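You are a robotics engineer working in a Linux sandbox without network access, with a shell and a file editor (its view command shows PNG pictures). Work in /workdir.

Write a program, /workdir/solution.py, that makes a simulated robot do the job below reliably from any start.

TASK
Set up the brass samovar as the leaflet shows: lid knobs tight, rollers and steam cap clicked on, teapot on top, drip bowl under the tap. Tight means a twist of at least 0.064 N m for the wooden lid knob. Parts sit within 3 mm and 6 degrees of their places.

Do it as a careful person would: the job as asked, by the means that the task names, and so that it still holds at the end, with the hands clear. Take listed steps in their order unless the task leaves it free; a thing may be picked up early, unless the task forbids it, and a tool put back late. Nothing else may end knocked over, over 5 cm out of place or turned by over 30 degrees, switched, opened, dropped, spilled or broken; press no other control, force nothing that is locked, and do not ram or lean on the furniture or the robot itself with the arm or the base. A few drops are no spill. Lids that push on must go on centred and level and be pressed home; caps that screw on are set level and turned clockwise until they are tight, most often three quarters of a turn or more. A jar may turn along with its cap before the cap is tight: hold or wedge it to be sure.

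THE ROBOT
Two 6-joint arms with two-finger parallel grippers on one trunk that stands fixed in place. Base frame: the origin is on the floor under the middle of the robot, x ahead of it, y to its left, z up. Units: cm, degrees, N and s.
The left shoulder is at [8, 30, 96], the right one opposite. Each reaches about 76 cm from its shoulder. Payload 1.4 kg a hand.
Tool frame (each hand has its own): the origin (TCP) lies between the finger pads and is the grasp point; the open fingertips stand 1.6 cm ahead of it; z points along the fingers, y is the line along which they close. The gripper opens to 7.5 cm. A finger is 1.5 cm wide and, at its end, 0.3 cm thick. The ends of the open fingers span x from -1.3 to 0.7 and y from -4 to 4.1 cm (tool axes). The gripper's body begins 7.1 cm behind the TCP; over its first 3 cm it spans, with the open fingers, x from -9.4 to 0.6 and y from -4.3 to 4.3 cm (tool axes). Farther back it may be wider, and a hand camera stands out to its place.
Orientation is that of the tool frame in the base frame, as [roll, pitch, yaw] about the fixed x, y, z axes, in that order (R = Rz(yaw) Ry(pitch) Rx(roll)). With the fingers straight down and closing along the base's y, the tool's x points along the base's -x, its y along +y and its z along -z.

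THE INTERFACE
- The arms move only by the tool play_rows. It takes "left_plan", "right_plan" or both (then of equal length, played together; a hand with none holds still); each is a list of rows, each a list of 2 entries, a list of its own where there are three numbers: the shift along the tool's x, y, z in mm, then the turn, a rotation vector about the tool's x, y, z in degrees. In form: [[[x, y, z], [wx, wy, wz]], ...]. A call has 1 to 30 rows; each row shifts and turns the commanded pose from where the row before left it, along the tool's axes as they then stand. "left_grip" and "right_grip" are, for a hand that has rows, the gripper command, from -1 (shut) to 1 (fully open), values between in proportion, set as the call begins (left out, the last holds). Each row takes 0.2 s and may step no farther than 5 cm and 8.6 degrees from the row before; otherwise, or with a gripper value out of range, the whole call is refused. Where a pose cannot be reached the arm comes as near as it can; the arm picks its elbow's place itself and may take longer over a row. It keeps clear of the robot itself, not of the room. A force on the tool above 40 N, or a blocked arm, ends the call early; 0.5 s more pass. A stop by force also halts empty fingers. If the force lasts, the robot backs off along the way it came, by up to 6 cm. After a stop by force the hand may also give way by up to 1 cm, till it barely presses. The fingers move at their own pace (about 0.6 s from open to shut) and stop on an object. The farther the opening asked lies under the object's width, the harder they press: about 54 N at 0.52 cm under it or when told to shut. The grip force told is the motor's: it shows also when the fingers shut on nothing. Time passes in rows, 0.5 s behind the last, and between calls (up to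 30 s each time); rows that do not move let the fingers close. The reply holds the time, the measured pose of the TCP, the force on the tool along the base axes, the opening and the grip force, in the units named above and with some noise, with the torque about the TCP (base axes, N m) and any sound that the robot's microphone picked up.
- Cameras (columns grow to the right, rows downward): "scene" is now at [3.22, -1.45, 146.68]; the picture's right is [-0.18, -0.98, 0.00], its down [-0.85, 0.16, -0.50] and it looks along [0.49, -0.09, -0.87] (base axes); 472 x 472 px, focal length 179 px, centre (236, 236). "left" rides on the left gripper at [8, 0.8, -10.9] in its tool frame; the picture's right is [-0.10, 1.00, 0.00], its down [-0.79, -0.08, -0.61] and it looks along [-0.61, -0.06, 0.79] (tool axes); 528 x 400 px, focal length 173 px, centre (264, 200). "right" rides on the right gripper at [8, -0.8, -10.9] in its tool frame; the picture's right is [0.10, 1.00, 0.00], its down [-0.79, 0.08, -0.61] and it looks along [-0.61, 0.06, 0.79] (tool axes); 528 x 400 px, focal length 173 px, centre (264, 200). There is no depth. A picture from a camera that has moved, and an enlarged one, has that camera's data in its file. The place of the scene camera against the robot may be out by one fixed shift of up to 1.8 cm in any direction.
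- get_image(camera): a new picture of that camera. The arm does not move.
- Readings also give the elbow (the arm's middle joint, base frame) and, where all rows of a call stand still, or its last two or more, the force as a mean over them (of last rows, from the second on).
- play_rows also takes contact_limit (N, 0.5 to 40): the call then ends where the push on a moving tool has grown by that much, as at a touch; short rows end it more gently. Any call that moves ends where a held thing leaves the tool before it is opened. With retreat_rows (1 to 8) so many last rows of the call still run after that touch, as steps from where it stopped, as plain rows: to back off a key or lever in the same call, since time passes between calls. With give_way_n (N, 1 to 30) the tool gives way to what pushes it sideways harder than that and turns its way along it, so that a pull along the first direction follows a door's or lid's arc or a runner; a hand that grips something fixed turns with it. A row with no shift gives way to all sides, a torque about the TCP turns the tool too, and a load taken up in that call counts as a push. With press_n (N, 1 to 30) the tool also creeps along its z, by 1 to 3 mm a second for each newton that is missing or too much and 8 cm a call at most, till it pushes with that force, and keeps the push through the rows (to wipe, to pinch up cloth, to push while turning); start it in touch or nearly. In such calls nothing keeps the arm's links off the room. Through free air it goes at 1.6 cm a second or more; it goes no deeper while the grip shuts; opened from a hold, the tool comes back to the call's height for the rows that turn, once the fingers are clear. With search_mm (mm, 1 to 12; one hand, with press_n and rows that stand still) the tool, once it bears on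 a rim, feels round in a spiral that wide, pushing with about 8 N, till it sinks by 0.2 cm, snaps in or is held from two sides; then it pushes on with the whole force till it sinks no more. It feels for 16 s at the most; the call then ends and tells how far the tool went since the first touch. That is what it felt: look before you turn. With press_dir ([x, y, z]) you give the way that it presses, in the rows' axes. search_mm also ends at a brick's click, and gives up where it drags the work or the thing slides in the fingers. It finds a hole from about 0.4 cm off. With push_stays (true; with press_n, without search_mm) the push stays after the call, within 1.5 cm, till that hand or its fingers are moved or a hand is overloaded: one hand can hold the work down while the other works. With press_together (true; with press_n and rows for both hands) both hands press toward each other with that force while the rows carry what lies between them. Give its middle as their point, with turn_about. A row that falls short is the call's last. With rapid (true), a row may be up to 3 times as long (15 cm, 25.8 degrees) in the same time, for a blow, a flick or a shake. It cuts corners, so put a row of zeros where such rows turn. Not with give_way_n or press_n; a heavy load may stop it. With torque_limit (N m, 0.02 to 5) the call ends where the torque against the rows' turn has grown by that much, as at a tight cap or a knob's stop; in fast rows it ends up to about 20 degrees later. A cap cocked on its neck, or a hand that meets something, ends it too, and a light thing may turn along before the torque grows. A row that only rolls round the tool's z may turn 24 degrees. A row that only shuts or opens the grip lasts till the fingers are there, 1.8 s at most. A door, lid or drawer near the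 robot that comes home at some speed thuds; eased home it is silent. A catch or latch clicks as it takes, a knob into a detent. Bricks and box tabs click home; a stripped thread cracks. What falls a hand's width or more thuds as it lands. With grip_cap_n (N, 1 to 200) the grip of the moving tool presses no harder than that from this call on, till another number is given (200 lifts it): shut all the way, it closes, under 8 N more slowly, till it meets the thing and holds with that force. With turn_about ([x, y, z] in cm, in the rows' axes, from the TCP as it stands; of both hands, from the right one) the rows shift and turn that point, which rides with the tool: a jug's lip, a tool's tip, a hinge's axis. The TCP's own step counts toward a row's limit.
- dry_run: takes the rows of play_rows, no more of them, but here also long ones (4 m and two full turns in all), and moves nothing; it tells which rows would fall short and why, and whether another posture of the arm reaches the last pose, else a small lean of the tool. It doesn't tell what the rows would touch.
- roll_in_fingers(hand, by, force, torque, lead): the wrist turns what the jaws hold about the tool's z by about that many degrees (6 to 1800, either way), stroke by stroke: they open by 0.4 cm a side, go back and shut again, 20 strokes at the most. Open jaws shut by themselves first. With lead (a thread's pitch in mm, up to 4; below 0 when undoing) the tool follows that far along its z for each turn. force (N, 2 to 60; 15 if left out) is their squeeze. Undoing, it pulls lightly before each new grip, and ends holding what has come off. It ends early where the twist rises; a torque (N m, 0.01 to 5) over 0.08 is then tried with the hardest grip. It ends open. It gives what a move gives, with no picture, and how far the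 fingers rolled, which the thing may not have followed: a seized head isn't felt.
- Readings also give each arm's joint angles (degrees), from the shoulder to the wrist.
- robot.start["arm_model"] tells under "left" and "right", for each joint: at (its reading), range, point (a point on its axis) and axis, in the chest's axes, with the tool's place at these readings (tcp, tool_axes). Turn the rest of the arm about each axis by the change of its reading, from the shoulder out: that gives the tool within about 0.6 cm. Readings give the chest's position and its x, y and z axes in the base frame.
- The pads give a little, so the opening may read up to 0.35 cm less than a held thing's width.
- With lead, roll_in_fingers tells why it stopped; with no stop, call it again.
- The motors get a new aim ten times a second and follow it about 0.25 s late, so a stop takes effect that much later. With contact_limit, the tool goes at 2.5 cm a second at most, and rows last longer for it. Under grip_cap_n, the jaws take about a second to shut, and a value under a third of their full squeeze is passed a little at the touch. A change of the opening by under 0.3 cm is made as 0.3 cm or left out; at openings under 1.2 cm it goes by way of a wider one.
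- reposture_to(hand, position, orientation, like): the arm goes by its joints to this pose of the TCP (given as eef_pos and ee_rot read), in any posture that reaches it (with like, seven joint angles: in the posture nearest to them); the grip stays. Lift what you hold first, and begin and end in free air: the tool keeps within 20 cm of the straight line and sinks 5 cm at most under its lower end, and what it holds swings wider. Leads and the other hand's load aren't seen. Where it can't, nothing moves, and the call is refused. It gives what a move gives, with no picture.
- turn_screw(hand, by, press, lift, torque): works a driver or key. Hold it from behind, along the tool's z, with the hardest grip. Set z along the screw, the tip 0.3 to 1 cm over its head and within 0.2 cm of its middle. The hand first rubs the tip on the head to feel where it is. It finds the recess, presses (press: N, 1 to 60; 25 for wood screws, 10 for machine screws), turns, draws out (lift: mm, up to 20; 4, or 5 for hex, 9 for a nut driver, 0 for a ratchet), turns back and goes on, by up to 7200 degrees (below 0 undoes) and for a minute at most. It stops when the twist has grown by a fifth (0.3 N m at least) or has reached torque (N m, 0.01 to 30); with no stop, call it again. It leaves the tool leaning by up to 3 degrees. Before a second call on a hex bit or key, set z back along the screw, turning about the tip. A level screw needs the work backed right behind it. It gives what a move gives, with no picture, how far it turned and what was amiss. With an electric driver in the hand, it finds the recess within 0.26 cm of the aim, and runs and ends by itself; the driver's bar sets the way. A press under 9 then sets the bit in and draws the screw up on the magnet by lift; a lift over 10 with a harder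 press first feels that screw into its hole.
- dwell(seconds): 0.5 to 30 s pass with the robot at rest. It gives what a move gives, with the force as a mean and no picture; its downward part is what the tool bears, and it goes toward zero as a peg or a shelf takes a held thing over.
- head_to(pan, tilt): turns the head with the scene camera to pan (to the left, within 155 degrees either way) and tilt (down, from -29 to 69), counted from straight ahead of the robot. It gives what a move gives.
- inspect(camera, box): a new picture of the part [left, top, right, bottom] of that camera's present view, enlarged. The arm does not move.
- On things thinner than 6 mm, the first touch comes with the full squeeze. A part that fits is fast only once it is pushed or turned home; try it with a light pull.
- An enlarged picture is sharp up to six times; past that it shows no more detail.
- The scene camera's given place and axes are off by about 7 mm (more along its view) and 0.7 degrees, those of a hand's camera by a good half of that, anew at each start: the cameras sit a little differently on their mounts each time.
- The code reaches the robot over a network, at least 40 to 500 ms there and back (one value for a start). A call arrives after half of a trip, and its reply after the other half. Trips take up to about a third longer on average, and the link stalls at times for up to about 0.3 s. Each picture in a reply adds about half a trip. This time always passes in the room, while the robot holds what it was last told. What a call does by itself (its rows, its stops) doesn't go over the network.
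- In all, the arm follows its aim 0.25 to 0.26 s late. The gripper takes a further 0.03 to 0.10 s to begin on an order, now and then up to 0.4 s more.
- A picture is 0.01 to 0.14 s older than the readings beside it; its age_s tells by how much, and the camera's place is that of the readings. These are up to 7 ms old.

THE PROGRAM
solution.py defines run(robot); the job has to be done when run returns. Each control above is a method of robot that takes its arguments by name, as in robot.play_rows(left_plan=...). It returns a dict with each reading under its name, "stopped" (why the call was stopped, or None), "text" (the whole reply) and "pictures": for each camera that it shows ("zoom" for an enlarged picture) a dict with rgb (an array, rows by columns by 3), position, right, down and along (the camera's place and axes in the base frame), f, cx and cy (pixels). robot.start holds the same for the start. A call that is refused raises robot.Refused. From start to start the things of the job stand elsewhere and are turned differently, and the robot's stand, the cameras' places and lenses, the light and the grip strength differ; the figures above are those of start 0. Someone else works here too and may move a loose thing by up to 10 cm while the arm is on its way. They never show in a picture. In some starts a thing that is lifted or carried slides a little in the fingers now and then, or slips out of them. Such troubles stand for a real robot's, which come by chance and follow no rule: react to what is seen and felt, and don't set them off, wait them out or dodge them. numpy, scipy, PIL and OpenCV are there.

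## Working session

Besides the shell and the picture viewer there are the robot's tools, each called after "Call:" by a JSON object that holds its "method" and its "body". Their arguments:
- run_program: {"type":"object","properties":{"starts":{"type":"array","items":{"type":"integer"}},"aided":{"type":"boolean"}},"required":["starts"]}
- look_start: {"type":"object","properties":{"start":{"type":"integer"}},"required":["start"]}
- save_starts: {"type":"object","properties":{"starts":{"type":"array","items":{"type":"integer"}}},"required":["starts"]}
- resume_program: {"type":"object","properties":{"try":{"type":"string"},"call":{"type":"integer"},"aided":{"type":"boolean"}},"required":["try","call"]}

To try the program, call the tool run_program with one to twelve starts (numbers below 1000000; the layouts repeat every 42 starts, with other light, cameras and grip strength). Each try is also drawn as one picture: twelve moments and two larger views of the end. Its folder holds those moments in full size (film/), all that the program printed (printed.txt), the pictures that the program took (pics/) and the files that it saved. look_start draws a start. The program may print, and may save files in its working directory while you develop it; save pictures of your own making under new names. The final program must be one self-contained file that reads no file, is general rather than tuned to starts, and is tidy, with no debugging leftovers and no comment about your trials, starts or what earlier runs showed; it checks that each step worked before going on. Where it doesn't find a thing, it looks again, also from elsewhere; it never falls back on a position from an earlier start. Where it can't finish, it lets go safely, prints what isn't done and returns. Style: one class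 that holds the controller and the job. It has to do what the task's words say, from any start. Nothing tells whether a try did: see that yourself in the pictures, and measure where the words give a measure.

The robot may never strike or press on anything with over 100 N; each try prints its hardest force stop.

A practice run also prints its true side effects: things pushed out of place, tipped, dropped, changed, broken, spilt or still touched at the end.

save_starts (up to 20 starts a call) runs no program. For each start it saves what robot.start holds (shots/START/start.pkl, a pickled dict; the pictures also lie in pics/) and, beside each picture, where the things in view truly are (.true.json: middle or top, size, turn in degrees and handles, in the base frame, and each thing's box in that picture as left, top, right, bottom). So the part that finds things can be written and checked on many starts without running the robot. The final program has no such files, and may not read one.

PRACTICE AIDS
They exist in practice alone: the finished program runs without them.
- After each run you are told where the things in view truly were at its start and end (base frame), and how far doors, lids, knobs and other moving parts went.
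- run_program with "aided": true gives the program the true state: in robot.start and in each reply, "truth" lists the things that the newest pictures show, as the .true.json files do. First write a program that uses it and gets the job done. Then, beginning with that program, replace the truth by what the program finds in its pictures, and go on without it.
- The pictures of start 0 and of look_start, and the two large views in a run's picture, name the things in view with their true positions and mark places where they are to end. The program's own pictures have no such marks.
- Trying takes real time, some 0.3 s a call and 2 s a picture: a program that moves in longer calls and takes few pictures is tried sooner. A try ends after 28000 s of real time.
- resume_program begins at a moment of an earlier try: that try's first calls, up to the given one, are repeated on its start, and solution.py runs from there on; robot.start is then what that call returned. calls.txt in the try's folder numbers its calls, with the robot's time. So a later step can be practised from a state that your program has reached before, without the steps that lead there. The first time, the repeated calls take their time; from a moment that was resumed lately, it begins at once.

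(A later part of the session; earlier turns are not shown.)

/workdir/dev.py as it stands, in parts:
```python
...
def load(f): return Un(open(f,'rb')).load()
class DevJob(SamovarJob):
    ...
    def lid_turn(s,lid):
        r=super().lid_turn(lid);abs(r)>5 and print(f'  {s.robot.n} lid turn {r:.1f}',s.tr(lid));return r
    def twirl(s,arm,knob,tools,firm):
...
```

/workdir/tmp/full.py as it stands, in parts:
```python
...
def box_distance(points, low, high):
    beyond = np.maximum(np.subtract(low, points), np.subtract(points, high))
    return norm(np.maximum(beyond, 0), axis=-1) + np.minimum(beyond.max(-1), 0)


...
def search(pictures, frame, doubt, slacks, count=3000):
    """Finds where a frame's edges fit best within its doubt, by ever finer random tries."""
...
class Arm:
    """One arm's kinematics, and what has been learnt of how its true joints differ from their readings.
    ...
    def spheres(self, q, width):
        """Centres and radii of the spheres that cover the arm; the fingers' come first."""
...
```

```bash
cd /workdir && for s in 3 6 7 11 1 15 16 19; do echo == $s; grep "stroke\|tighten\|lid turn\|turned home ring" runs/040_start$s/log.txt | sed 's/true.*//; s/^ *//' | awk '{$1="";printf "%s;",$0}' | sed 's/lid turn/L/g; s/stroke/s/g; s/turned home ring lid from/HOME/g; s/turned //g; s/drag /d/g; s/tighten/TI/g; s/fast //g'; echo; done
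```

```text
== 3
 L -7.6; L -8.1; L -8.8; L -8.9; s 75 1125 d0.07; L -11.7; s 75 1200 d0.80; L -26.9; TI 1200 True; HOME -26.9; HOME -6.5; s 75 1125 d0.68; s 45 1170 d0.95; L -16.3; TI 1170 True; HOME -16.1; HOME -3.7;
== 6
 TI 900 False; L 11.3; L 11.1; s 75 1125 d0.42; s 70 1195 d1.02; L -13.3; TI 1195 True; HOME -13.4; L -5.3; L -9.9; L -12.3; L -14.8; s 75 1125 d0.64; L -28.7; TI 1125 True; HOME -28.7;
== 7
 TI 75 False; L -5.7; L -5.9; s 55 1105 d1.03; L -22.7; TI 1105 True; HOME -23.4; L 8.3; L 11.6; L 14.1; s 75 1125 d0.26; L 11.5; s 75 1200 d0.27; s 75 1275 d0.74; L -6.0; TI 1275 True; HOME -5.9;
== 11
 HOME 27.3; L 6.7; L 9.2; L 14.1; L 10.0; L 12.0; s 75 1125 d0.63; L 5.8; s 75 1200 d0.34; TI 1200 False; L -13.9; s 60 1260 d0.34; L -26.1; TI 1260 False; HOME -26.3; s 75 1335 d0.81; L -18.8; TI 1335 True; HOME -19.5;
== 1
 L 6.9; L 9.8; L 9.6; L 8.1; L 8.0; s 75 1125 d0.97; L -7.6; TI 1125 True; HOME -8.1; L -8.9; L -16.1; L -22.3; TI 900 False; HOME -22.3; HOME -3.4; TI 1050 False;
== 15
 L -6.4; L -8.9; s 75 1125 d0.37; L -13.8; s 75 1200 d0.77; L -29.0; TI 1200 True; HOME -28.8; L -7.5; L -12.3; L -12.7; s 75 1125 d0.24; L -13.2; s 70 1195 d0.95; L -34.4; TI 1195 True; HOME -34.5; HOME -9.5; HOME -4.8;
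== 16
 L 7.3; L 9.7; L 12.2; s 75 1125 d0.81; TI 1125 True; HOME 4.9; s 75 1125 d0.46; L -9.0; s 75 1200 d0.94; L -21.0; TI 1200 True; HOME -21.3;
== 19
 L -5.9; s 75 1125 d0.55; L -11.3; s 75 1200 d0.84; L -22.4; TI 1200 True; HOME -22.5; s 75 1125 d-0.13; s 75 1200 d0.14; L -8.7; s 75 1275 d-0.02; L -19.0; TI 1275 False; HOME -18.9; s 75 1350 d0.27; L -10.6; s 75 1425 d0.50; L -24.9; TI 1425 False; HOME -24.6; s 75 1500 d0.56; L -17.8; s 25 1525 d1.02; L -32.5; TI 1525 True; HOME -32.5; HOME -7.5;
```

```bash
cd /workdir && python3 - <<'E'
import pickle,numpy as np
np.set_printoptions(precision=2,suppress=True,linewidth=200)
for r,a,b in (('040_start1',673,685),):
    L=pickle.load(open(f'runs/{r}/log.pk','rb'))
    for l in L:
        if a<=l['n']<=b: print(l['n'],l['h'][0],l['r'],'c-r',l['c']-l['r'],'b',l['bias'],l['F'],l['w'],l['t'])
E
sed -n 676,683p runs/040_start1/calls.txt; python3 pv.py 040_start1 678 679 680 ; cat pv.py
```

```text
673 r [ 17.39  36.13  69.23  46.63 106.69  26.29] c-r [-0.03  0.12 -0.3  -0.03  0.16 -0.11] b [-0.03  0.17 -0.56  0.31  0.12 -0.1 ] [0.3, 0.6, 1.2] 3.2 1471.3
674 r [  8.02  42.14  58.34  58.52  61.48 -47.09] c-r [-0.37  1.26 -1.43  1.06 -0.15 -0.59] b [-0.03  0.17 -0.56  0.31  0.12 -0.1 ] [-3.6, -0.5, -1.3] 3.2 1475.7
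675 r [  8.11  42.08  58.4   58.42  61.39 -47.17] c-r [-0.13  0.23 -0.62  0.41  0.21 -0.02] b [-0.03  0.17 -0.56  0.31  0.12 -0.1 ] [-0.5, 0.1, 0.1] 2.07 1478.5
676 r [ 17.51  36.03  69.42  46.61 107.    26.68] c-r [ 0.14  1.6  -1.43  1.13  0.31  0.35] b [-0.03  0.17 -0.56  0.31  0.12 -0.1 ] [-3.2, -1.6, -1.0] 2.07 1482.8
677 r [ 17.52  36.03  69.31  46.78 107.01  26.6 ] c-r [-0.04  0.17 -0.44  0.14  0.11 -0.01] b [-0.03  0.17 -0.56  0.31  0.12 -0.1 ] [0.5, 0.7, 1.0] 3.16 1484.4
681 r [  8.28  40.52  60.3   56.09  60.61 -47.  ] c-r [-0.65  1.77 -1.62  2.89  0.67 -0.85] b [-0.03  0.17 -0.56  0.31  0.12 -0.1 ] [-2.9, 1.3, -1.2] 3.16 1491.3
682 r [  8.26  41.13  59.3   56.88  60.71 -47.2 ] c-r [-0.62  1.12 -0.63  1.99  1.48 -0.5 ] b [-0.03  0.17 -0.56  0.31  0.12 -0.1 ] [0.6, 1.0, 0.2] 3.16 1493.5
683 r [  8.28  40.66  59.89  56.61  60.69 -47.29] c-r [-0.63 -0.43 -0.1   2.89  1.79 -0.41] b [-0.03  0.17 -0.46  0.94  0.42 -0.1 ] [2.1, 1.6, 0.0] 3.16 1495.6
684 r [  8.28  40.98  59.29  57.2   60.82 -46.97] c-r [-0.63  1.26 -0.52  3.08  1.97 -0.04] b [-0.03  0.17 -0.46  1.72  0.73 -0.1 ] [-1.0, 1.0, 0.0] 3.16 1497.7
685 r [  8.39  40.88  59.17  58.58  61.2  -46.98] c-r [-0.15  0.27 -0.34  0.52  0.53 -0.08] b [-0.03  0.17 -0.46  1.91  0.91 -0.1 ] [3.1, 0.2, 1.0] 0.0 1500.0
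676 1482.8 s play_rows
677 1484.4 s play_rows
678 1484.8 s inspect
679 1485.6 s inspect
680 1486.2 s inspect
681 1491.3 s play_rows
682 1493.5 s play_rows
683 1495.6 s play_rows
"""pv.py RUN call call ... [-w W] [-c COLS]: pictures of these calls (or the next picture call) -> tmp/a.png"""
import sys,glob,os
from PIL import Image,ImageDraw
def picmap(run):
    C=[l.split() for l in open(f'/workdir/runs/{run}/calls.txt')]
    n=[int(c[0]) for c in C if c[3] in('inspect','get_image')]
    F=sorted(glob.glob(f'/workdir/runs/{run}/pics/*.png'),key=lambda f:int(os.path.basename(f).split('_')[0]))
    F=[f for f in F if not os.path.basename(f).startswith('000')]
    return dict(zip(n,F)),len(n),len(F)
if __name__=='__main__':
    a=sys.argv[1:];W=400;cols=4
    if '-w' in a:i=a.index('-w');W=int(a[i+1]);del a[i:i+2]
    if '-c' in a:i=a.index('-c');cols=int(a[i+1]);del a[i:i+2]
    items=[]
    for x in a:
        if '_' in x: run=x;m,n1,n2=picmap(run);n1!=n2 and print('counts',n1,n2)
        else:
            k=min(q for q in m if q>=int(x));items.append((k,m[k]))
    H=W*3//4;M=Image.new('RGB',(W*min(cols,len(items)),H*((len(items)+cols-1)//cols)))
    for j,(k,f) in enumerate(items):
        im=Image.open(f).convert('RGB');im.thumbnail((W,H)) if im.width>W or im.height>H else 0
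        ImageDraw.Draw(im).text((3,3),str(k),fill=(255,255,0));M.paste(im,(W*(j%cols),H*(j//cols)))
    M.save('/workdir/tmp/a.png')
```

View /workdir/tmp/a.png

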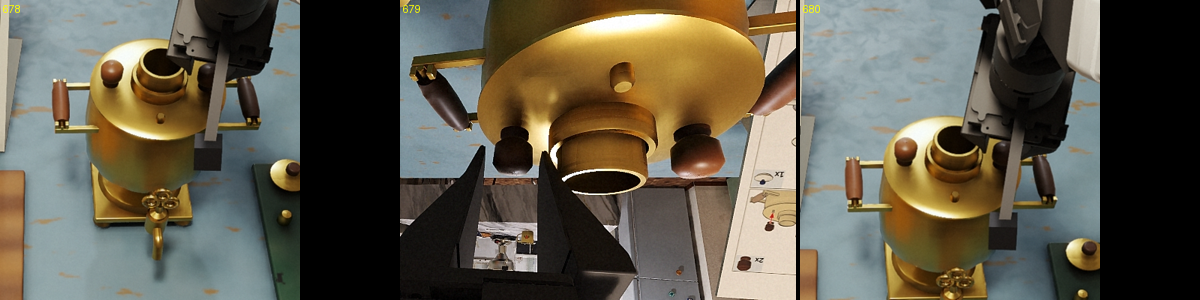

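```bash
cd /workdir && ls runs/040_start6 | grep -v "^v0\|^v1\|^ck_" ; cat runs/040_start6/printed.txt | cut -c1-1500 | head -20; cat dry.py; cat dp.py | head -50
```

```text
calls.txt
film
film.png
log.pk
log.txt
pics
printed.txt
screw.txt
solution.py
calls 1080 t 1930 real 2697 troubles 1 | The samovar is set up.
"""dry.py S... : the whole job on true layouts with a kinematic stand-in for the robot (tests planning only). S>=100: layout S%20 with jittered parts"""
from tp import *
import dv,traceback
class Dry(SamovarJob):
    def follow(s,arm,corners,pace=3,opening=None,push=0*Z,lead=1,free=True):
        if np.isnan(corners).any(): raise Failed('out of reach')
        for q in corners:
            path=np.linspace(arm.q,q,12);g=min(x.min() for x in s.clearance(arm,path,arm.width,s.obstacles()))
            if g<-.25 and arm.width>arm.gw+.1:s.out+=f'[hit {g:.1f} {traceback.extract_stack()[-2].name}]'
            arm.moved_to(q)
        if opening:arm.opened_to(opening)
        s.n+=1
    def drive(s,arm,path,opening=None,**k): arm.moved_to(path[-1]);s.n+=1
    def route(s,arm,goal):
        t=time.time();r=super().route(arm,goal);t=time.time()-t
        if t>2 or len(r)>3:s.out+=f'[r{len(r)} {t:.0f}s]'
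        return r
    def viewpoint(s,*a):
        r=super().viewpoint(*a)
        if r is None:s.out+='[noview]'
        return r
    def put_down(s,arm,stop=None):
        p=arm.held;super().put_down(arm,stop);k=p.kind;t=angle_between(p.T[:3,2],Z);r=min(k.rests,key=lambda r:abs(r-t));m=p.middle
        M=min((shifted(k.resting(r,y),[m[0],m[1],s.floor(m)]) @ tw for y in np.arange(0,360,3) for tw in (k.twins if k.period==180 else [np.eye(4)])),key=lambda T:norm(rotvec(T@inv(p.T))) if k.period else angle_between(T[:3,2],p.T[:3,2]))
        p.T=shifted(M,Z*RANDOM.normal()*.04);s.out+='v' if stop is not None else f'(easy {t:.0f})'
    def resync(s,arm):pass
    def register(s,arm,*a):pass
    def track_samovar(s):pass
    def sight(s,arm,part):pass
    def check_hold(s,arm):
        if not hasattr(arm.held,'j'): arm.held.j=1;arm.held.T=pose(Z*arm.grasp.depth)@untwist(RANDOM.normal(size=6)*[.15,0,.15,1,2,1])@pose(-Z*arm.grasp.depth)@arm.held.T
    def watch(s,arm,seat):pass
    def examine(s,part): s.look_at(apply(part.T,part.shape.surface[::40]),(40,60),(19,25));part.examined=True
    def pick(s,arm,part,hold,tool):
        s.w=arm.gw=part.kind.grips[hold].width;s.out+=f' {arm.name[0].upper()}{s.cost:.1f}t{angle_between(tool[:3,2],-Z):.0f}';part.__dict__.pop('j',0);return super().pick(arm,part,hold,tool)
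    def plan(s,*a):
        r=super().plan(*a);s.cost=r[0];return r
    def grip(s,arm,opening,force=200): arm.opened_to(opening or s.w)
    def insert(s,arm,seat):
        for h in (seat.rims[0]+HOVER,0): s.follow(arm,[arm.reach(s.seat_tool(arm,seat,h)[0])])
        s.out+=f'>e{arm.q[2]:.0f}'
    def click(s,arm,seat):pass
    def sits(s,part,slack):return True
    def turn_home(s,part): s.out+=' th';s.w=part.kind.grips[0].width;[setattr(a,'gw',s.w) for a in s.arms];super().turn_home(part)
    def tighten(s,knob):
        arm,st=s.stroke(knob);s.out+=f' st{arm.name[0]}{5*len(st)}';arm.gw=2.15;s.hover(arm,shifted(st[len(st)//2],s.goal(knob.seat)[:3,3]),TURNING.opening,2.5);knob.fast=True
        p=knob.parent;p.move(turned(np.eye(4),-Z*12,p.middle));p.checked=False;knob.T=knob.seat.T
    def do_step(s,seat):
        if not s.seated(seat):s.out+=f' |{SEATS.index(seat)}'
        super().do_step(seat)
    def recover(s,seat):
        for arm in sorted(s.arms,key=lambda a:bool(a.held)):s.clear_hand(arm,seat.kind)
    def report(s,t): s.out+=f' !!{t}' if isinstance(t,Failed) else traceback.format_exc()
    def open_seats(s): return [x for x in super().open_seats() if ONLY is None or SEATS.index(x) in ONLY]
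dv.TRIES=7
ONLY=eval(os.environ.get('ONLY','None'))
def job(S):
    import io,contextlib
    J=world(S%20);J.__class__=Dry;J.out='';J.n=0;t0=time.time();R=np.random.default_rng(S)
    for a in J.arms: a.camera.T=inv(a.links(J.first_readings[a])[6])@camera_pose(J.robot.start['pictures'][a.name]);a.gw=0
    J.robot.Refused=KeyError
    if S>=100:
        for p in J.parts: p.move(turned(np.eye(4),Z*R.uniform(0,360)*(p.kind is not ROLLER and p.kind is not TEAPOT),p.middle))
    for k in set(KINDS):
        while sum(p.kind is k for p in J.parts)<KINDS.count(k): J.parts.append(Part(k,shifted(k.resting(k.stops[0],0),[30,J.samovar.T[1,3]+5,74])))
    if ONLY:
        for seat in SEATS[:min(ONLY)]:
            p=[p for p in J.parts if p.kind is seat.kind and not p.seat][0];p.T=J.goal(seat);p.set(seat,J.carrier(seat))
    with contextlib.redirect_stdout(io.StringIO()) as f: J.run()
    return f'{S} {J.samovar.T[:2,3].round()}{J.out} :: {f.getvalue().strip()[:60]} {time.time()-t0:.0f}s'
if __name__=='__main__':
    from multiprocessing import Pool
    for r in Pool(min(os.cpu_count(),8)).imap(job,[int(a) for a in sys.argv[1:]]):print(r,flush=True)
from tp import *
def setup(s,k):
    J=world(s)
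    for seat in SEATS[:k]:
        c=[p for p in J.parts if p.kind is seat.kind and not p.seat]
        p=c[0] if c else Part(seat.kind,np.eye(4))
        if not c:J.parts.append(p)
        p.T=J.goal(seat);p.seat=seat
    seat=SEATS[k];p=[p for p in J.parts if p.kind is seat.kind and not p.seat][0];J.scene=J.obstacles(p)
    return J,seat,p
def show(kind,c,tag):
    pit=np.array([np.degrees(np.arctan2(-T[:3,2]@np.cross(T[:3,1],Z),-T[2,2])) for T in kind.tools])
    for a in (0,1):
        print(tag,'LR'[a],' '.join(f'g{list(dict.fromkeys(kind.grips)).index(kind.grips[i])}:{pit[i]:.0f}={c[a,i]:.1f}' for i in np.flatnonzero(np.isfinite(c[a])))[:600])
if __name__=='__main__':
  for s,k in ((1,4),(7,2),(11,2),(11,10)):
    J,seat,p=setup(s,k);print('==',s,seat.name,p.middle,p.T[:3,2])
    show(p.kind,J.hold_costs(p.kind,p.T,[LIFT*Z])[0],'start')
    show(p.kind,J.hold_costs(p.kind,J.goal(seat),J.way(seat))[0],'end')
    print('spots',np.array(J.free_spots(p)))
```

```bash
cd /workdir && ls runs/040_start7 | grep "^v0[23]" | tr '\n' ' '; python3 vw.py 040_start7 'v0269*' 'v0266*' 'v0311*' 'v0313*' 'v0333*' 'v0335*' 'v0354*' 2>&1 | tail -2; cat vw.py; grep -h "sits.*True" runs/040_*/log.txt | python3 -c "
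import sys,re,collections
D=collections.defaultdict(list)
for l in sys.stdin:
    m=re.search(r'sits (.*) True \[([^\]]*)\]',l);D[m[1]].append(max(map(float,m[2].split(','))))
for k,v in D.items():print(k,len(v),sorted(v)[:5])"
```

```text
v0210_examine.jpg v0213_sight.jpg v0215_sight.jpg v0219_hold.jpg v0223_hold.jpg v0226_hold.jpg v0238_examine.jpg v0241_sight.jpg v0243_sight.jpg v0247_hold.jpg v0250_hold.jpg v0260_examine.jpg v0264_sight.jpg v0266_sight.jpg v0273_trouble.jpg v0286_trouble.jpg v0308_examine.jpg v0311_sight.jpg v0313_sight.jpg v0317_trouble.jpg v0329_examine.jpg v0332_sight.jpg v0334_sight.jpg v0339_trouble.jpg v0351_examine.jpg v0354_sight.jpg v0356_sight.jpg v0363_hold.jpg v0368_hold.jpg v0373_watch.jpg v0376_trouble.jpg v0386_trouble.jpg v0393_trouble.jpg ['v0266_sight.jpg', 'v0311_sight.jpg', 'v0313_sight.jpg', 'v0354_sight.jpg']
"""vw.py RUN patterns... : stack saved views into tmp/a.png"""
import sys,glob,os,numpy as np
from PIL import Image
fs=[f for p in sys.argv[2:] for f in sorted(glob.glob(f'/workdir/runs/{sys.argv[1]}/*{p}*.jpg'))]
ims=[Image.open(f) for f in fs];W=1900;x=y=h=0;pos=[]
for i in ims:
    if x+i.width>W:x=0;y+=h;h=0
    pos.append((x,y));x+=i.width;h=max(h,i.height)
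M=Image.new('RGB',(max(p[0]+i.width for p,i in zip(pos,ims)),y+h))
for p,i in zip(pos,ims):M.paste(i,p)
if os.path.exists('/workdir/tmp/a.png'):os.remove('/workdir/tmp/a.png')
M.save('/workdir/tmp/a.png');print([os.path.basename(f) for f in fs])
handle roller 16 [0.65, 0.66, 0.67, 0.68, 0.72]
tap key 33 [0.37, 0.42, 0.43, 0.45, 0.48]
ring lid 62 [0.49, 0.56, 0.56, 0.57, 0.57]
lid knob 33 [0.59, 0.6, 0.62, 0.62, 0.62]
steam cap 6 [0.75, 0.77, 0.79, 0.8, 0.82]
flue cap 6 [0.57, 0.58, 0.61, 0.64, 0.67]
crown 5 [0.68, 0.74, 0.77, 0.78, 0.8]
teapot 15 [0.48, 0.49, 0.49, 0.5, 0.54]
teapot lid 11 [0.49, 0.53, 0.54, 0.6, 0.62]
drip bowl 5 [0.62, 0.67, 0.75, 0.75, 0.76]
```

```bash
cd /workdir && python3 vw.py 040_start7 v0260 v0266 v0308 v0313 v0334 v0356 >/dev/null; python3 -c "
from PIL import Image
i=Image.open('/workdir/tmp/a.png');i.thumbnail((1400,1400));i.save('/workdir/tmp/a.png')"
```

```text
(no output)
```

View /workdir/tmp/a.png

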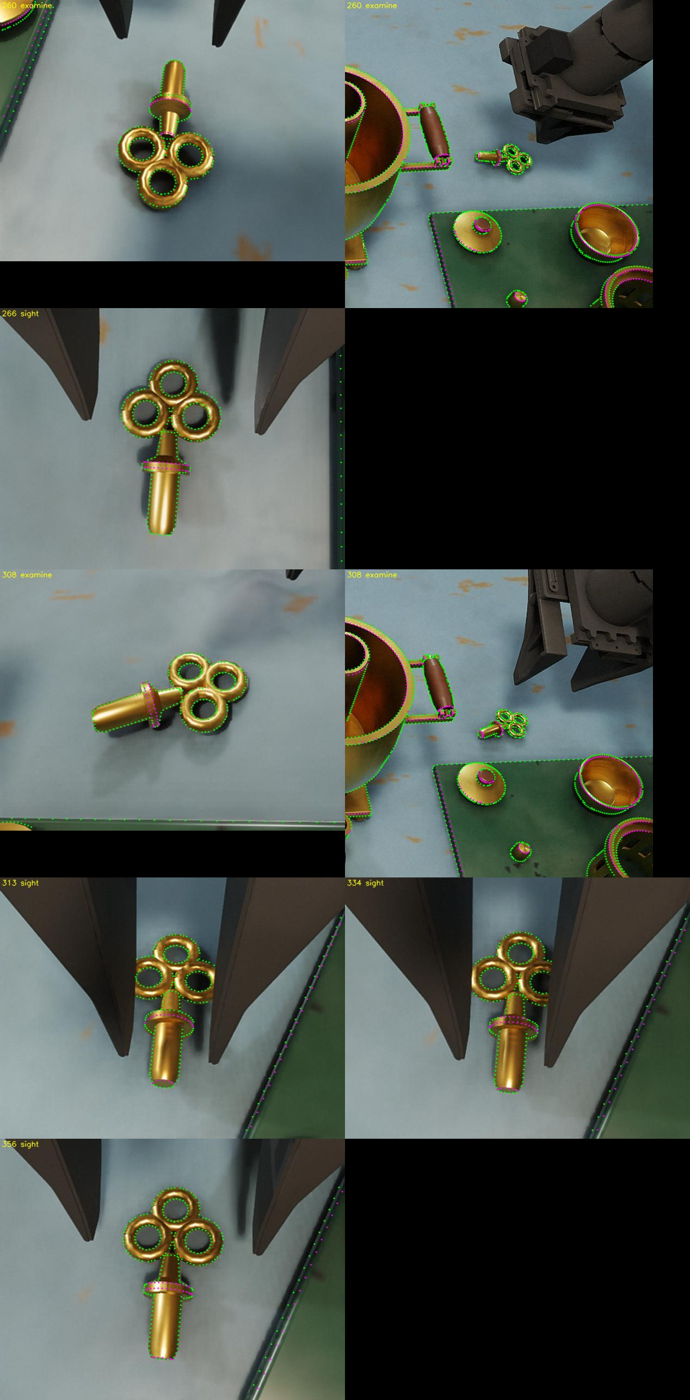

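```bash
cd /workdir && python3 - <<'E'
import pickle,numpy as np,dev
from dv import *
np.set_printoptions(precision=2,suppress=True,linewidth=200)
L=pickle.load(open('runs/040_start7/log.pk','rb'))
print([(l['n'],l['w']) for l in L if 267<=l['n']<=272 or 314<=l['n']<=316 or 335<=l['n']<=338])
a=Arm('right');q=np.array([[62.1,6.8,136.2,29.1,162.8,82.2],[62.7,7.6,133.4,37.3,162.9,87.8],[62.3,8.7,133,36.9,162.9,87.2]])
P,R=a.spheres(q,3.5)
for p in P:
    g=box_distance(p,(-8,-42,0),(16.5,42,89.5))-R;k=g.argmin();h=box_distance(p,(-12,-8,0),(6,8,160))-R;print(g[k],p[k],R[k],h.min())
E
sed -n 1,40p tp.py
```

```text
[(267, 5.19), (268, 5.19), (269, 5.19), (270, 5.19), (271, 0.0), (272, 5.11), (314, 2.42), (315, 1.52), (316, 2.42), (335, 2.42), (336, 2.42), (337, 1.52), (338, 2.46)]
0.021504640691949906 [18.42 -8.27 84.98] 1.9 4.798542519631809
-0.2882893914484064 [18.11 -8.23 85.57] 1.9 4.635449524801999
-0.10259531574688685 [18.3  -8.26 85.27] 1.9 4.820298843876122
"""offline planner test on true layouts"""
from dv import *
def world(s):
    J=blank();tr=truth(s);g=lambda n:[t for t in tr if n in t['name']]
    t=g('charcoal')[0];J.samovar=Frame(upright((*t['centre'][:2],74),t['yaw']+90)@pose((3.4,0,0)),SAMOVAR)
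    J.boards=[Frame(upright((*g(n)[0]['centre'][:2],74),g(n)[0]['yaw']),sh) for n,sh in(('cutting',CUTTING_BOARD),('green',GREEN_BOARD))]
    b=J.boards[0].T[:3,3];J.table=Frame(pose((b[0]-16,J.samovar.T[1,3],74)),TABLE);J.leaflet=Frame(pose(b+[21,5,0]),LEAFLET)
    seen=set()
    for t in tr:
        k=NAMES.get(t['name'])
        if not k:continue
        tilt=90 if k is ROLLER else t['tilt'] if t['tilt']>60 else 0
        c=np.array(t['centre']);c[2]=J.floor(c)
        J.parts.append(Part(k,shifted(k.resting(tilt,t['yaw']-90),c)))
    for a in J.arms:a.moved_to(np.array([-69,0,90,80,90,0.]));a.opened_to(7.5)
    return J
def desc(J,arm,T):
    return f"az{heading(T[:3,2]):4.0f} t{angle_between(T[:3,2],-Z):3.0f}"
if __name__=='__main__':
  for s in [int(a) for a in sys.argv[1:]]:
    J=world(s);print('==',s,J.samovar.T[:2,3]);t0=time.time();out=''
    for seat in SEATS:
        c=[p for p in J.parts if p.kind is seat.kind and not p.seat]
        if not c:
            p=Part(seat.kind,J.goal(seat));p.seat=seat;J.parts.append(p);out+=f' {seat.name}:-';continue
        p=c[0];out+=f' | {seat.name}:';t1=time.time()
        for leg in range(4):
            cost,arm,hold,tool,stop=J.plan(p,seat)
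            out+=f" {arm.name[0].upper()}{cost:.1f}t{angle_between(tool[:3,2],-Z):.0f}"
            if stop is None or cost>1e3:break
            p.T=stop
        p.T=J.goal(seat);p.seat=seat
    print(out,round(time.time()-t0),'s')
```

```bash
cd /workdir && for s in 6 7 15 16 19; do echo == $s; for k in "drip bowl" "teapot T" "teapot lid" "tap key" "ring lid"; do grep "sits $k" runs/040_start$s/log.txt | tail -1 | cut -c1-160; done; done; grep -h "sits drip" runs/039_*/log.txt | cut -c1-150
```

```text
== 6
  1055 sits drip bowl True [0.63, 0.75, 0.0] [-0.05  0.14  0.08] tilt 1.0 turn 0.0 true [-12.91   0.17   1.5 ] y59 t0 err [-0.  -0.1  0.1]
  1064 sits teapot True [0.0, 0.58] [0.05 0.04 0.03] tilt 1.4 turn 2.7 true [ 0.2   0.03 26.5 ] y-91 t0 err [-0.1  0.2  0.1]
  1074 sits teapot lid True [0.48, 0.53] [ 0.12  0.1  -0.08] tilt 1.7 turn 0.0 true [ 0.3   0.03 30.5 ] y132 t0 err [-0.1  0.1  0.1]
  1060 sits tap key True [0.37, 0.42, 0.0] [ 0.11 -0.13  0.03] tilt 2.2 turn -1.7 true [-9.81  0.08 10.6 ] y87 t0 err [ 0.1 -0.1  0.1]
  906 sits ring lid True [0.55, 0.69, 0.56] [ 0.03  0.12 -0.06] tilt 0.1 turn -1.5 true [ 0.    0.02 17.8 ] y-94 t0 err [ 0.   0.1 -0. ]
== 7
  1401 sits drip bowl True [0.62, 0.61, 0.0] [0.01 0.04 0.07] tilt 1.0 turn 0.0 true [-12.8   -0.04   1.5 ] y-101 t0 err [-0.1  0.   0.1]
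  1410 sits teapot True [0.0, 0.6] [0.   0.01 0.02] tilt 2.8 turn 1.8 true [-0.   -0.06 26.5 ] y-88 t0 err [0.  0.1 0.1]
  1419 sits teapot lid True [0.49, 0.54] [-0.05  0.09  0.02] tilt 2.6 turn 0.0 true [-0.   -0.16 30.5 ] y-79 t0 err [ 0.  -0.   0.2]
  1406 sits tap key True [0.47, 0.58, 0.0] [-0.06 -0.09  0.07] tilt 0.9 turn -1.1 true [-9.8  -0.09 10.6 ] y90 t0 err [-0.   0.   0.1]
  1242 sits ring lid True [0.67, 0.66, 0.54] [-0.1  -0.03  0.  ] tilt 0.1 turn -0.9 true [-0.1  -0.06 17.8 ] y-89 t0 err [0. 0. 0.]
== 15
  1293 sits drip bowl True [0.54, 0.76, 0.0] [-0.05 -0.18  0.05] tilt 1.3 turn 0.0 true [-12.91   0.     1.5 ] y-2 t0 err [-0.  -0.2  0. ]
  1307 sits teapot True [0.44, 0.57] [-0.09  0.08  0.09] tilt 1.1 turn -0.9 true [-0.1   0.07 26.5 ] y-93 t0 err [0.1 0.2 0.1]
  1311 sits teapot lid True [0.55, 0.63] [-0.01  0.01 -0.03] tilt 1.3 turn 0.0 true [-0.1   0.17 30.5 ] y125 t0 err [0.1 0.1 0.2]
  1298 sits tap key True [0.59, 0.43, 0.55] [-0.02  0.02  0.09] tilt 0.6 turn 2.1 true [-9.81  0.06 10.6 ] y89 t0 err [-0.  -0.   0.1]
  999 sits ring lid True [0.81, 0.7, 0.56] [ 0.05 -0.03 -0.05] tilt 0.2 turn -1.2 true [-0.09 -0.03 17.8 ] y-95 t0 err [ 0.1  0.  -0. ]
== 16
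  1003 sits drip bowl True [0.58, 0.67] [-0.04  0.19 -0.03] tilt 0.6 turn 0.0 true [-12.9    0.13   1.5 ] y60 t0 err [-0.1  0.1 -0. ]
  1013 sits teapot True [0.42, 0.49] [-0.14  0.1   0.08] tilt 1.0 turn 0.9 true [-0.1   0.26 26.5 ] y-90 t0 err [0.  0.2 0. ]
  1017 sits teapot lid True [0.5, 0.69] [-0.02  0.1  -0.06] tilt 0.5 turn 0.0 true [-0.11  0.36 30.5 ] y140 t0 err [ 0.1 -0.   0.1]
  1007 sits tap key True [0.58, 0.0] [-0.05 -0.22  0.04] tilt 1.6 turn 0.5 true [-9.9  -0.11 10.6 ] y-91 t0 err [ 0.  -0.   0.1]
  839 sits ring lid True [0.73, 0.64] [ 0.02  0.11 -0.1 ] tilt 0.3 turn 0.1 true [-0.    0.06 17.8 ] y-91 t0 err [ 0.   0.  -0.1]
== 19
  1246 sits drip bowl True [0.57, 0.75, 0.0] [ 0.15  0.16 -0.03] tilt 1.6 turn 0.0 true [-12.8    0.03   1.5 ] y61 t0 err [ 0.1  0.1 -0. ]
  1260 sits teapot True [0.46, 0.48] [ 0.11 -0.01  0.04] tilt 0.9 turn -1.4 true [ 0.    0.08 26.5 ] y-88 t0 err [-0.   0.2  0.1]
  1264 sits teapot lid True [0.51, 0.62] [ 0.13 -0.07 -0.05] tilt 1.9 turn 0.0 true [ 0.1   0.08 30.5 ] y-141 t0 err [0.  0.  0.1]
  1251 sits tap key True [0.53, 0.51, 0.32] [ 0.04  0.02 -0.  ] tilt 0.8 turn -1.6 true [-9.8   0.02 10.6 ] y-89 t0 err [0.1 0.  0. ]
  1066 sits ring lid True [0.69, 0.5, 0.62] [-0.08 -0.02  0.01] tilt 0.3 turn -0.7 true [-0.1  -0.02 17.8 ] y-88 t0 err [ 0. -0.  0.]
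  276 sits drip bowl True [0.59, 0.78, 0.0] [0.   0.02 0.01] tilt 1.0 turn 0.0 true [-12.8    0.06   1.5 ] y55 t0 err [-0.1 -0.   0. ]
```

```bash
cd /workdir && sed -n 76,130p runs/040_start11/log.txt | cut -c1-150; ls runs/040_start11/ck_*
```

```text
  667 watch [0.61, 0.49] [-0.14  0.45  1.31] d 0.42 tilt 3.1 2 err [-0.1 -0.   0. ]
  689 watch [0.67, 0.29] [-0.26 -0.22  2.19] d 0.32 tilt 2.4 1 err [-0.   0.1  0.1]
  699 enter 1.0 False [ 0.26 -0.01  3.39] tilt 10.6
  704 watch [0.37, 0.22] [0.04 0.31 3.98] d 0.36 tilt 8.3 3 err [-0.   0.1  0.1]
Trouble 708: the right arm did not get there.
  719 hold 0.29 w1.94 [-0.02  0.02  0.12] [-0.7 16.8 -3.8]
Trouble 719: the lid knob lies badly in the fingers.
  724 HEARD thud [np.float64(0.0), np.float64(0.0)]
  727 hold 0.62 w1.94 [-0.15  0.    0.32] [ -0.7 -17.2  -2.9]
  735 put down easy [ 45.9 -20.1  75.9] t 88
  742 pick lid knob right tilt 6 grip 2.15 1.1 at [ 46. -20.  76.] t 89
  761 present right knob right tilt 81 in hand [-0.08  0.02  0.2 ]
  765 watch [0.64, 0.66] [0.34 0.04 1.52] d 0.31 tilt 1.1 1 err [ 0.  -0.   0.1]
  785 watch [0.72, 0.66] [-0.52 -0.26 -1.28] d 0.26 tilt 1.1 2 err [-0.   0.1  0.1]
  785 bed False [-0.52 -0.26 -1.28] tilt 1.1
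  808 bed False [-0.6  -0.04 -1.28] tilt 2.3
  820 watch [0.62, 0.59] [ 0.06 -0.21  0.48] d 0.29 tilt 3.2 6 t3 err [0.1 0.1 0. ]
  836 watch [0.57, 0.78] [-0.56  0.09 -1.03] d 0.29 tilt 10.1 8 t2 err [0.  0.2 0.1]
  836 bed False [-0.56  0.09 -1.03] tilt 10.1
  839 watch [0.6, 0.57] [ 0.34 -0.18  1.55] d 0.33 tilt 6.8 8 err [-0.1  0.2  0.1]
  847 watch [0.61, 0.62] [0.29 0.2  1.21] d 0.31 tilt 2.9 8 t3 err [0.1 0.1 0.1]
  863 watch [0.72, 0.68] [-1.22 -0.02 -0.94] d 0.78 tilt 26.0 3 err [-0.   0.2  0.1]
  863 bed False [-1.22 -0.02 -0.94] tilt 26.0
Trouble 863: the right knob has slid in the fingers.
  876 hold 0.70 w2.02 [-0.09  0.    0.22] [  3.1  -0.8 -23.2]
  884 watch [0.64, 0.6] [-0.39 -0.02  2.23] d 0.31 tilt 1.9 1 err [-0.   0.1  0.1]
  884 present right knob right tilt 81 in hand [-0.07  0.02  0.2 ]
  908 watch [0.46, 0.74] [-0.94 -0.34 -1.36] d 0.36 tilt 7.3 2 t5 err [ 0. -0. -0.]
  908 bed False [-0.94 -0.34 -1.36] tilt 7.3
  912 watch [0.64, 0.6] [-0.43  0.49  1.44] d 0.51 tilt 5.2 7 err [-0.   0.   0.1]
  919 watch [0.66, 0.6] [-0.25 -0.04  1.41] d 0.28 tilt 1.3 5 t3 err [0.  0.1 0. ]
  930 bed False [-0.61  0.04 -1.34] tilt 6.3
  933 watch [0.63, 0.55] [-0.38 -0.17  1.27] d 0.32 tilt 4.4 5 t5 err [0.1 0.1 0.1]
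  960 bed False [-0.46  0.09 -1.31] tilt 0.3
  963 watch [0.59, 0.61] [-0.47  0.08  1.48] d 0.35 tilt 3.2 4 t5 err [0.1 0.1 0. ]
  969 watch [0.65, 0.65] [-0.42  0.16  1.36] d 0.43 tilt 0.8 2 t3 err [0.1 0.1 0. ]
  981 watch [0.5, 0.74] [-0.45  0.3  -1.07] d 0.38 tilt 6.1 8 t4 err [0.2 0.2 0.1]
  981 bed False [-0.45  0.3  -1.07] tilt 6.1
  984 watch [0.65, 0.59] [-0.02 -0.38  1.27] d 0.44 tilt 5.0 2 t3 err [0.1 0.1 0.1]
  990 watch [0.58, 0.62] [-0.26  0.26  1.56] d 0.37 tilt 1.2 2 t3 err [0.1 0.1 0. ]
  1003 watch [0.41, 0.78] [-0.31  0.43 -0.98] d 0.4 tilt 5.6 1 t5 err [0.2 0.2 0.1]
  1003 bed False [-0.31  0.43 -0.98] tilt 5.6
  1006 watch [0.66, 0.57] [-0.2  -0.14  1.56] d 0.34 tilt 6.1 3 t5 err [0.  0.2 0. ]
  1022 watch [0.47, 0.83] [-0.49  0.31 -0.69] d 0.28 tilt 4.0 2 t7 err [0.2 0.1 0.1]
  1022 bed False [-0.49  0.31 -0.69] tilt 4.0
  1025 watch [0.59, 0.65] [-0.38 -0.1   1.55] d 0.28 tilt 4.1 1 t5 err [0.1 0.1 0. ]
  1040 bed True [-0.09  0.12  0.18] tilt 2.2
  1043 HEARD thud [np.float64(0.0), np.float64(0.0)]
  1047 sits lid knob False [0.15, 0.36, 0.08] [ 1.05 -0.27  0.22] tilt 8.6 turn 0.0 true [ 1.05 -4.2   8.4 ] y70 t120 err [ 1.4 -1.4 10.1]
  1055 sits lid knob False [0.06, 0.04] [ 1.29 -0.15  0.47] tilt 9.0 turn 0.0 true [ 1.05 -4.2   8.4 ] y70 t120 err [ 1.7 -1.3 10.3]
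Trouble 1055: the right knob does not sit right.
  1063 examine failed at [65.  -6.1 92.7]
Trouble 1063: no hand finds a place to look from.
  1073 examine failed at [65.6 -6.1 93. ]
Trouble 1073: the lid knob is not where it seemed.
runs/040_start11/ck_0077.pk
runs/040_start11/ck_0173.pk
runs/040_start11/ck_0248.pk
runs/040_start11/ck_0337.pk
runs/040_start11/ck_0540.pk
runs/040_start11/ck_0561.pk
runs/040_start11/ck_0588.pk
runs/040_start11/ck_0609.pk
```

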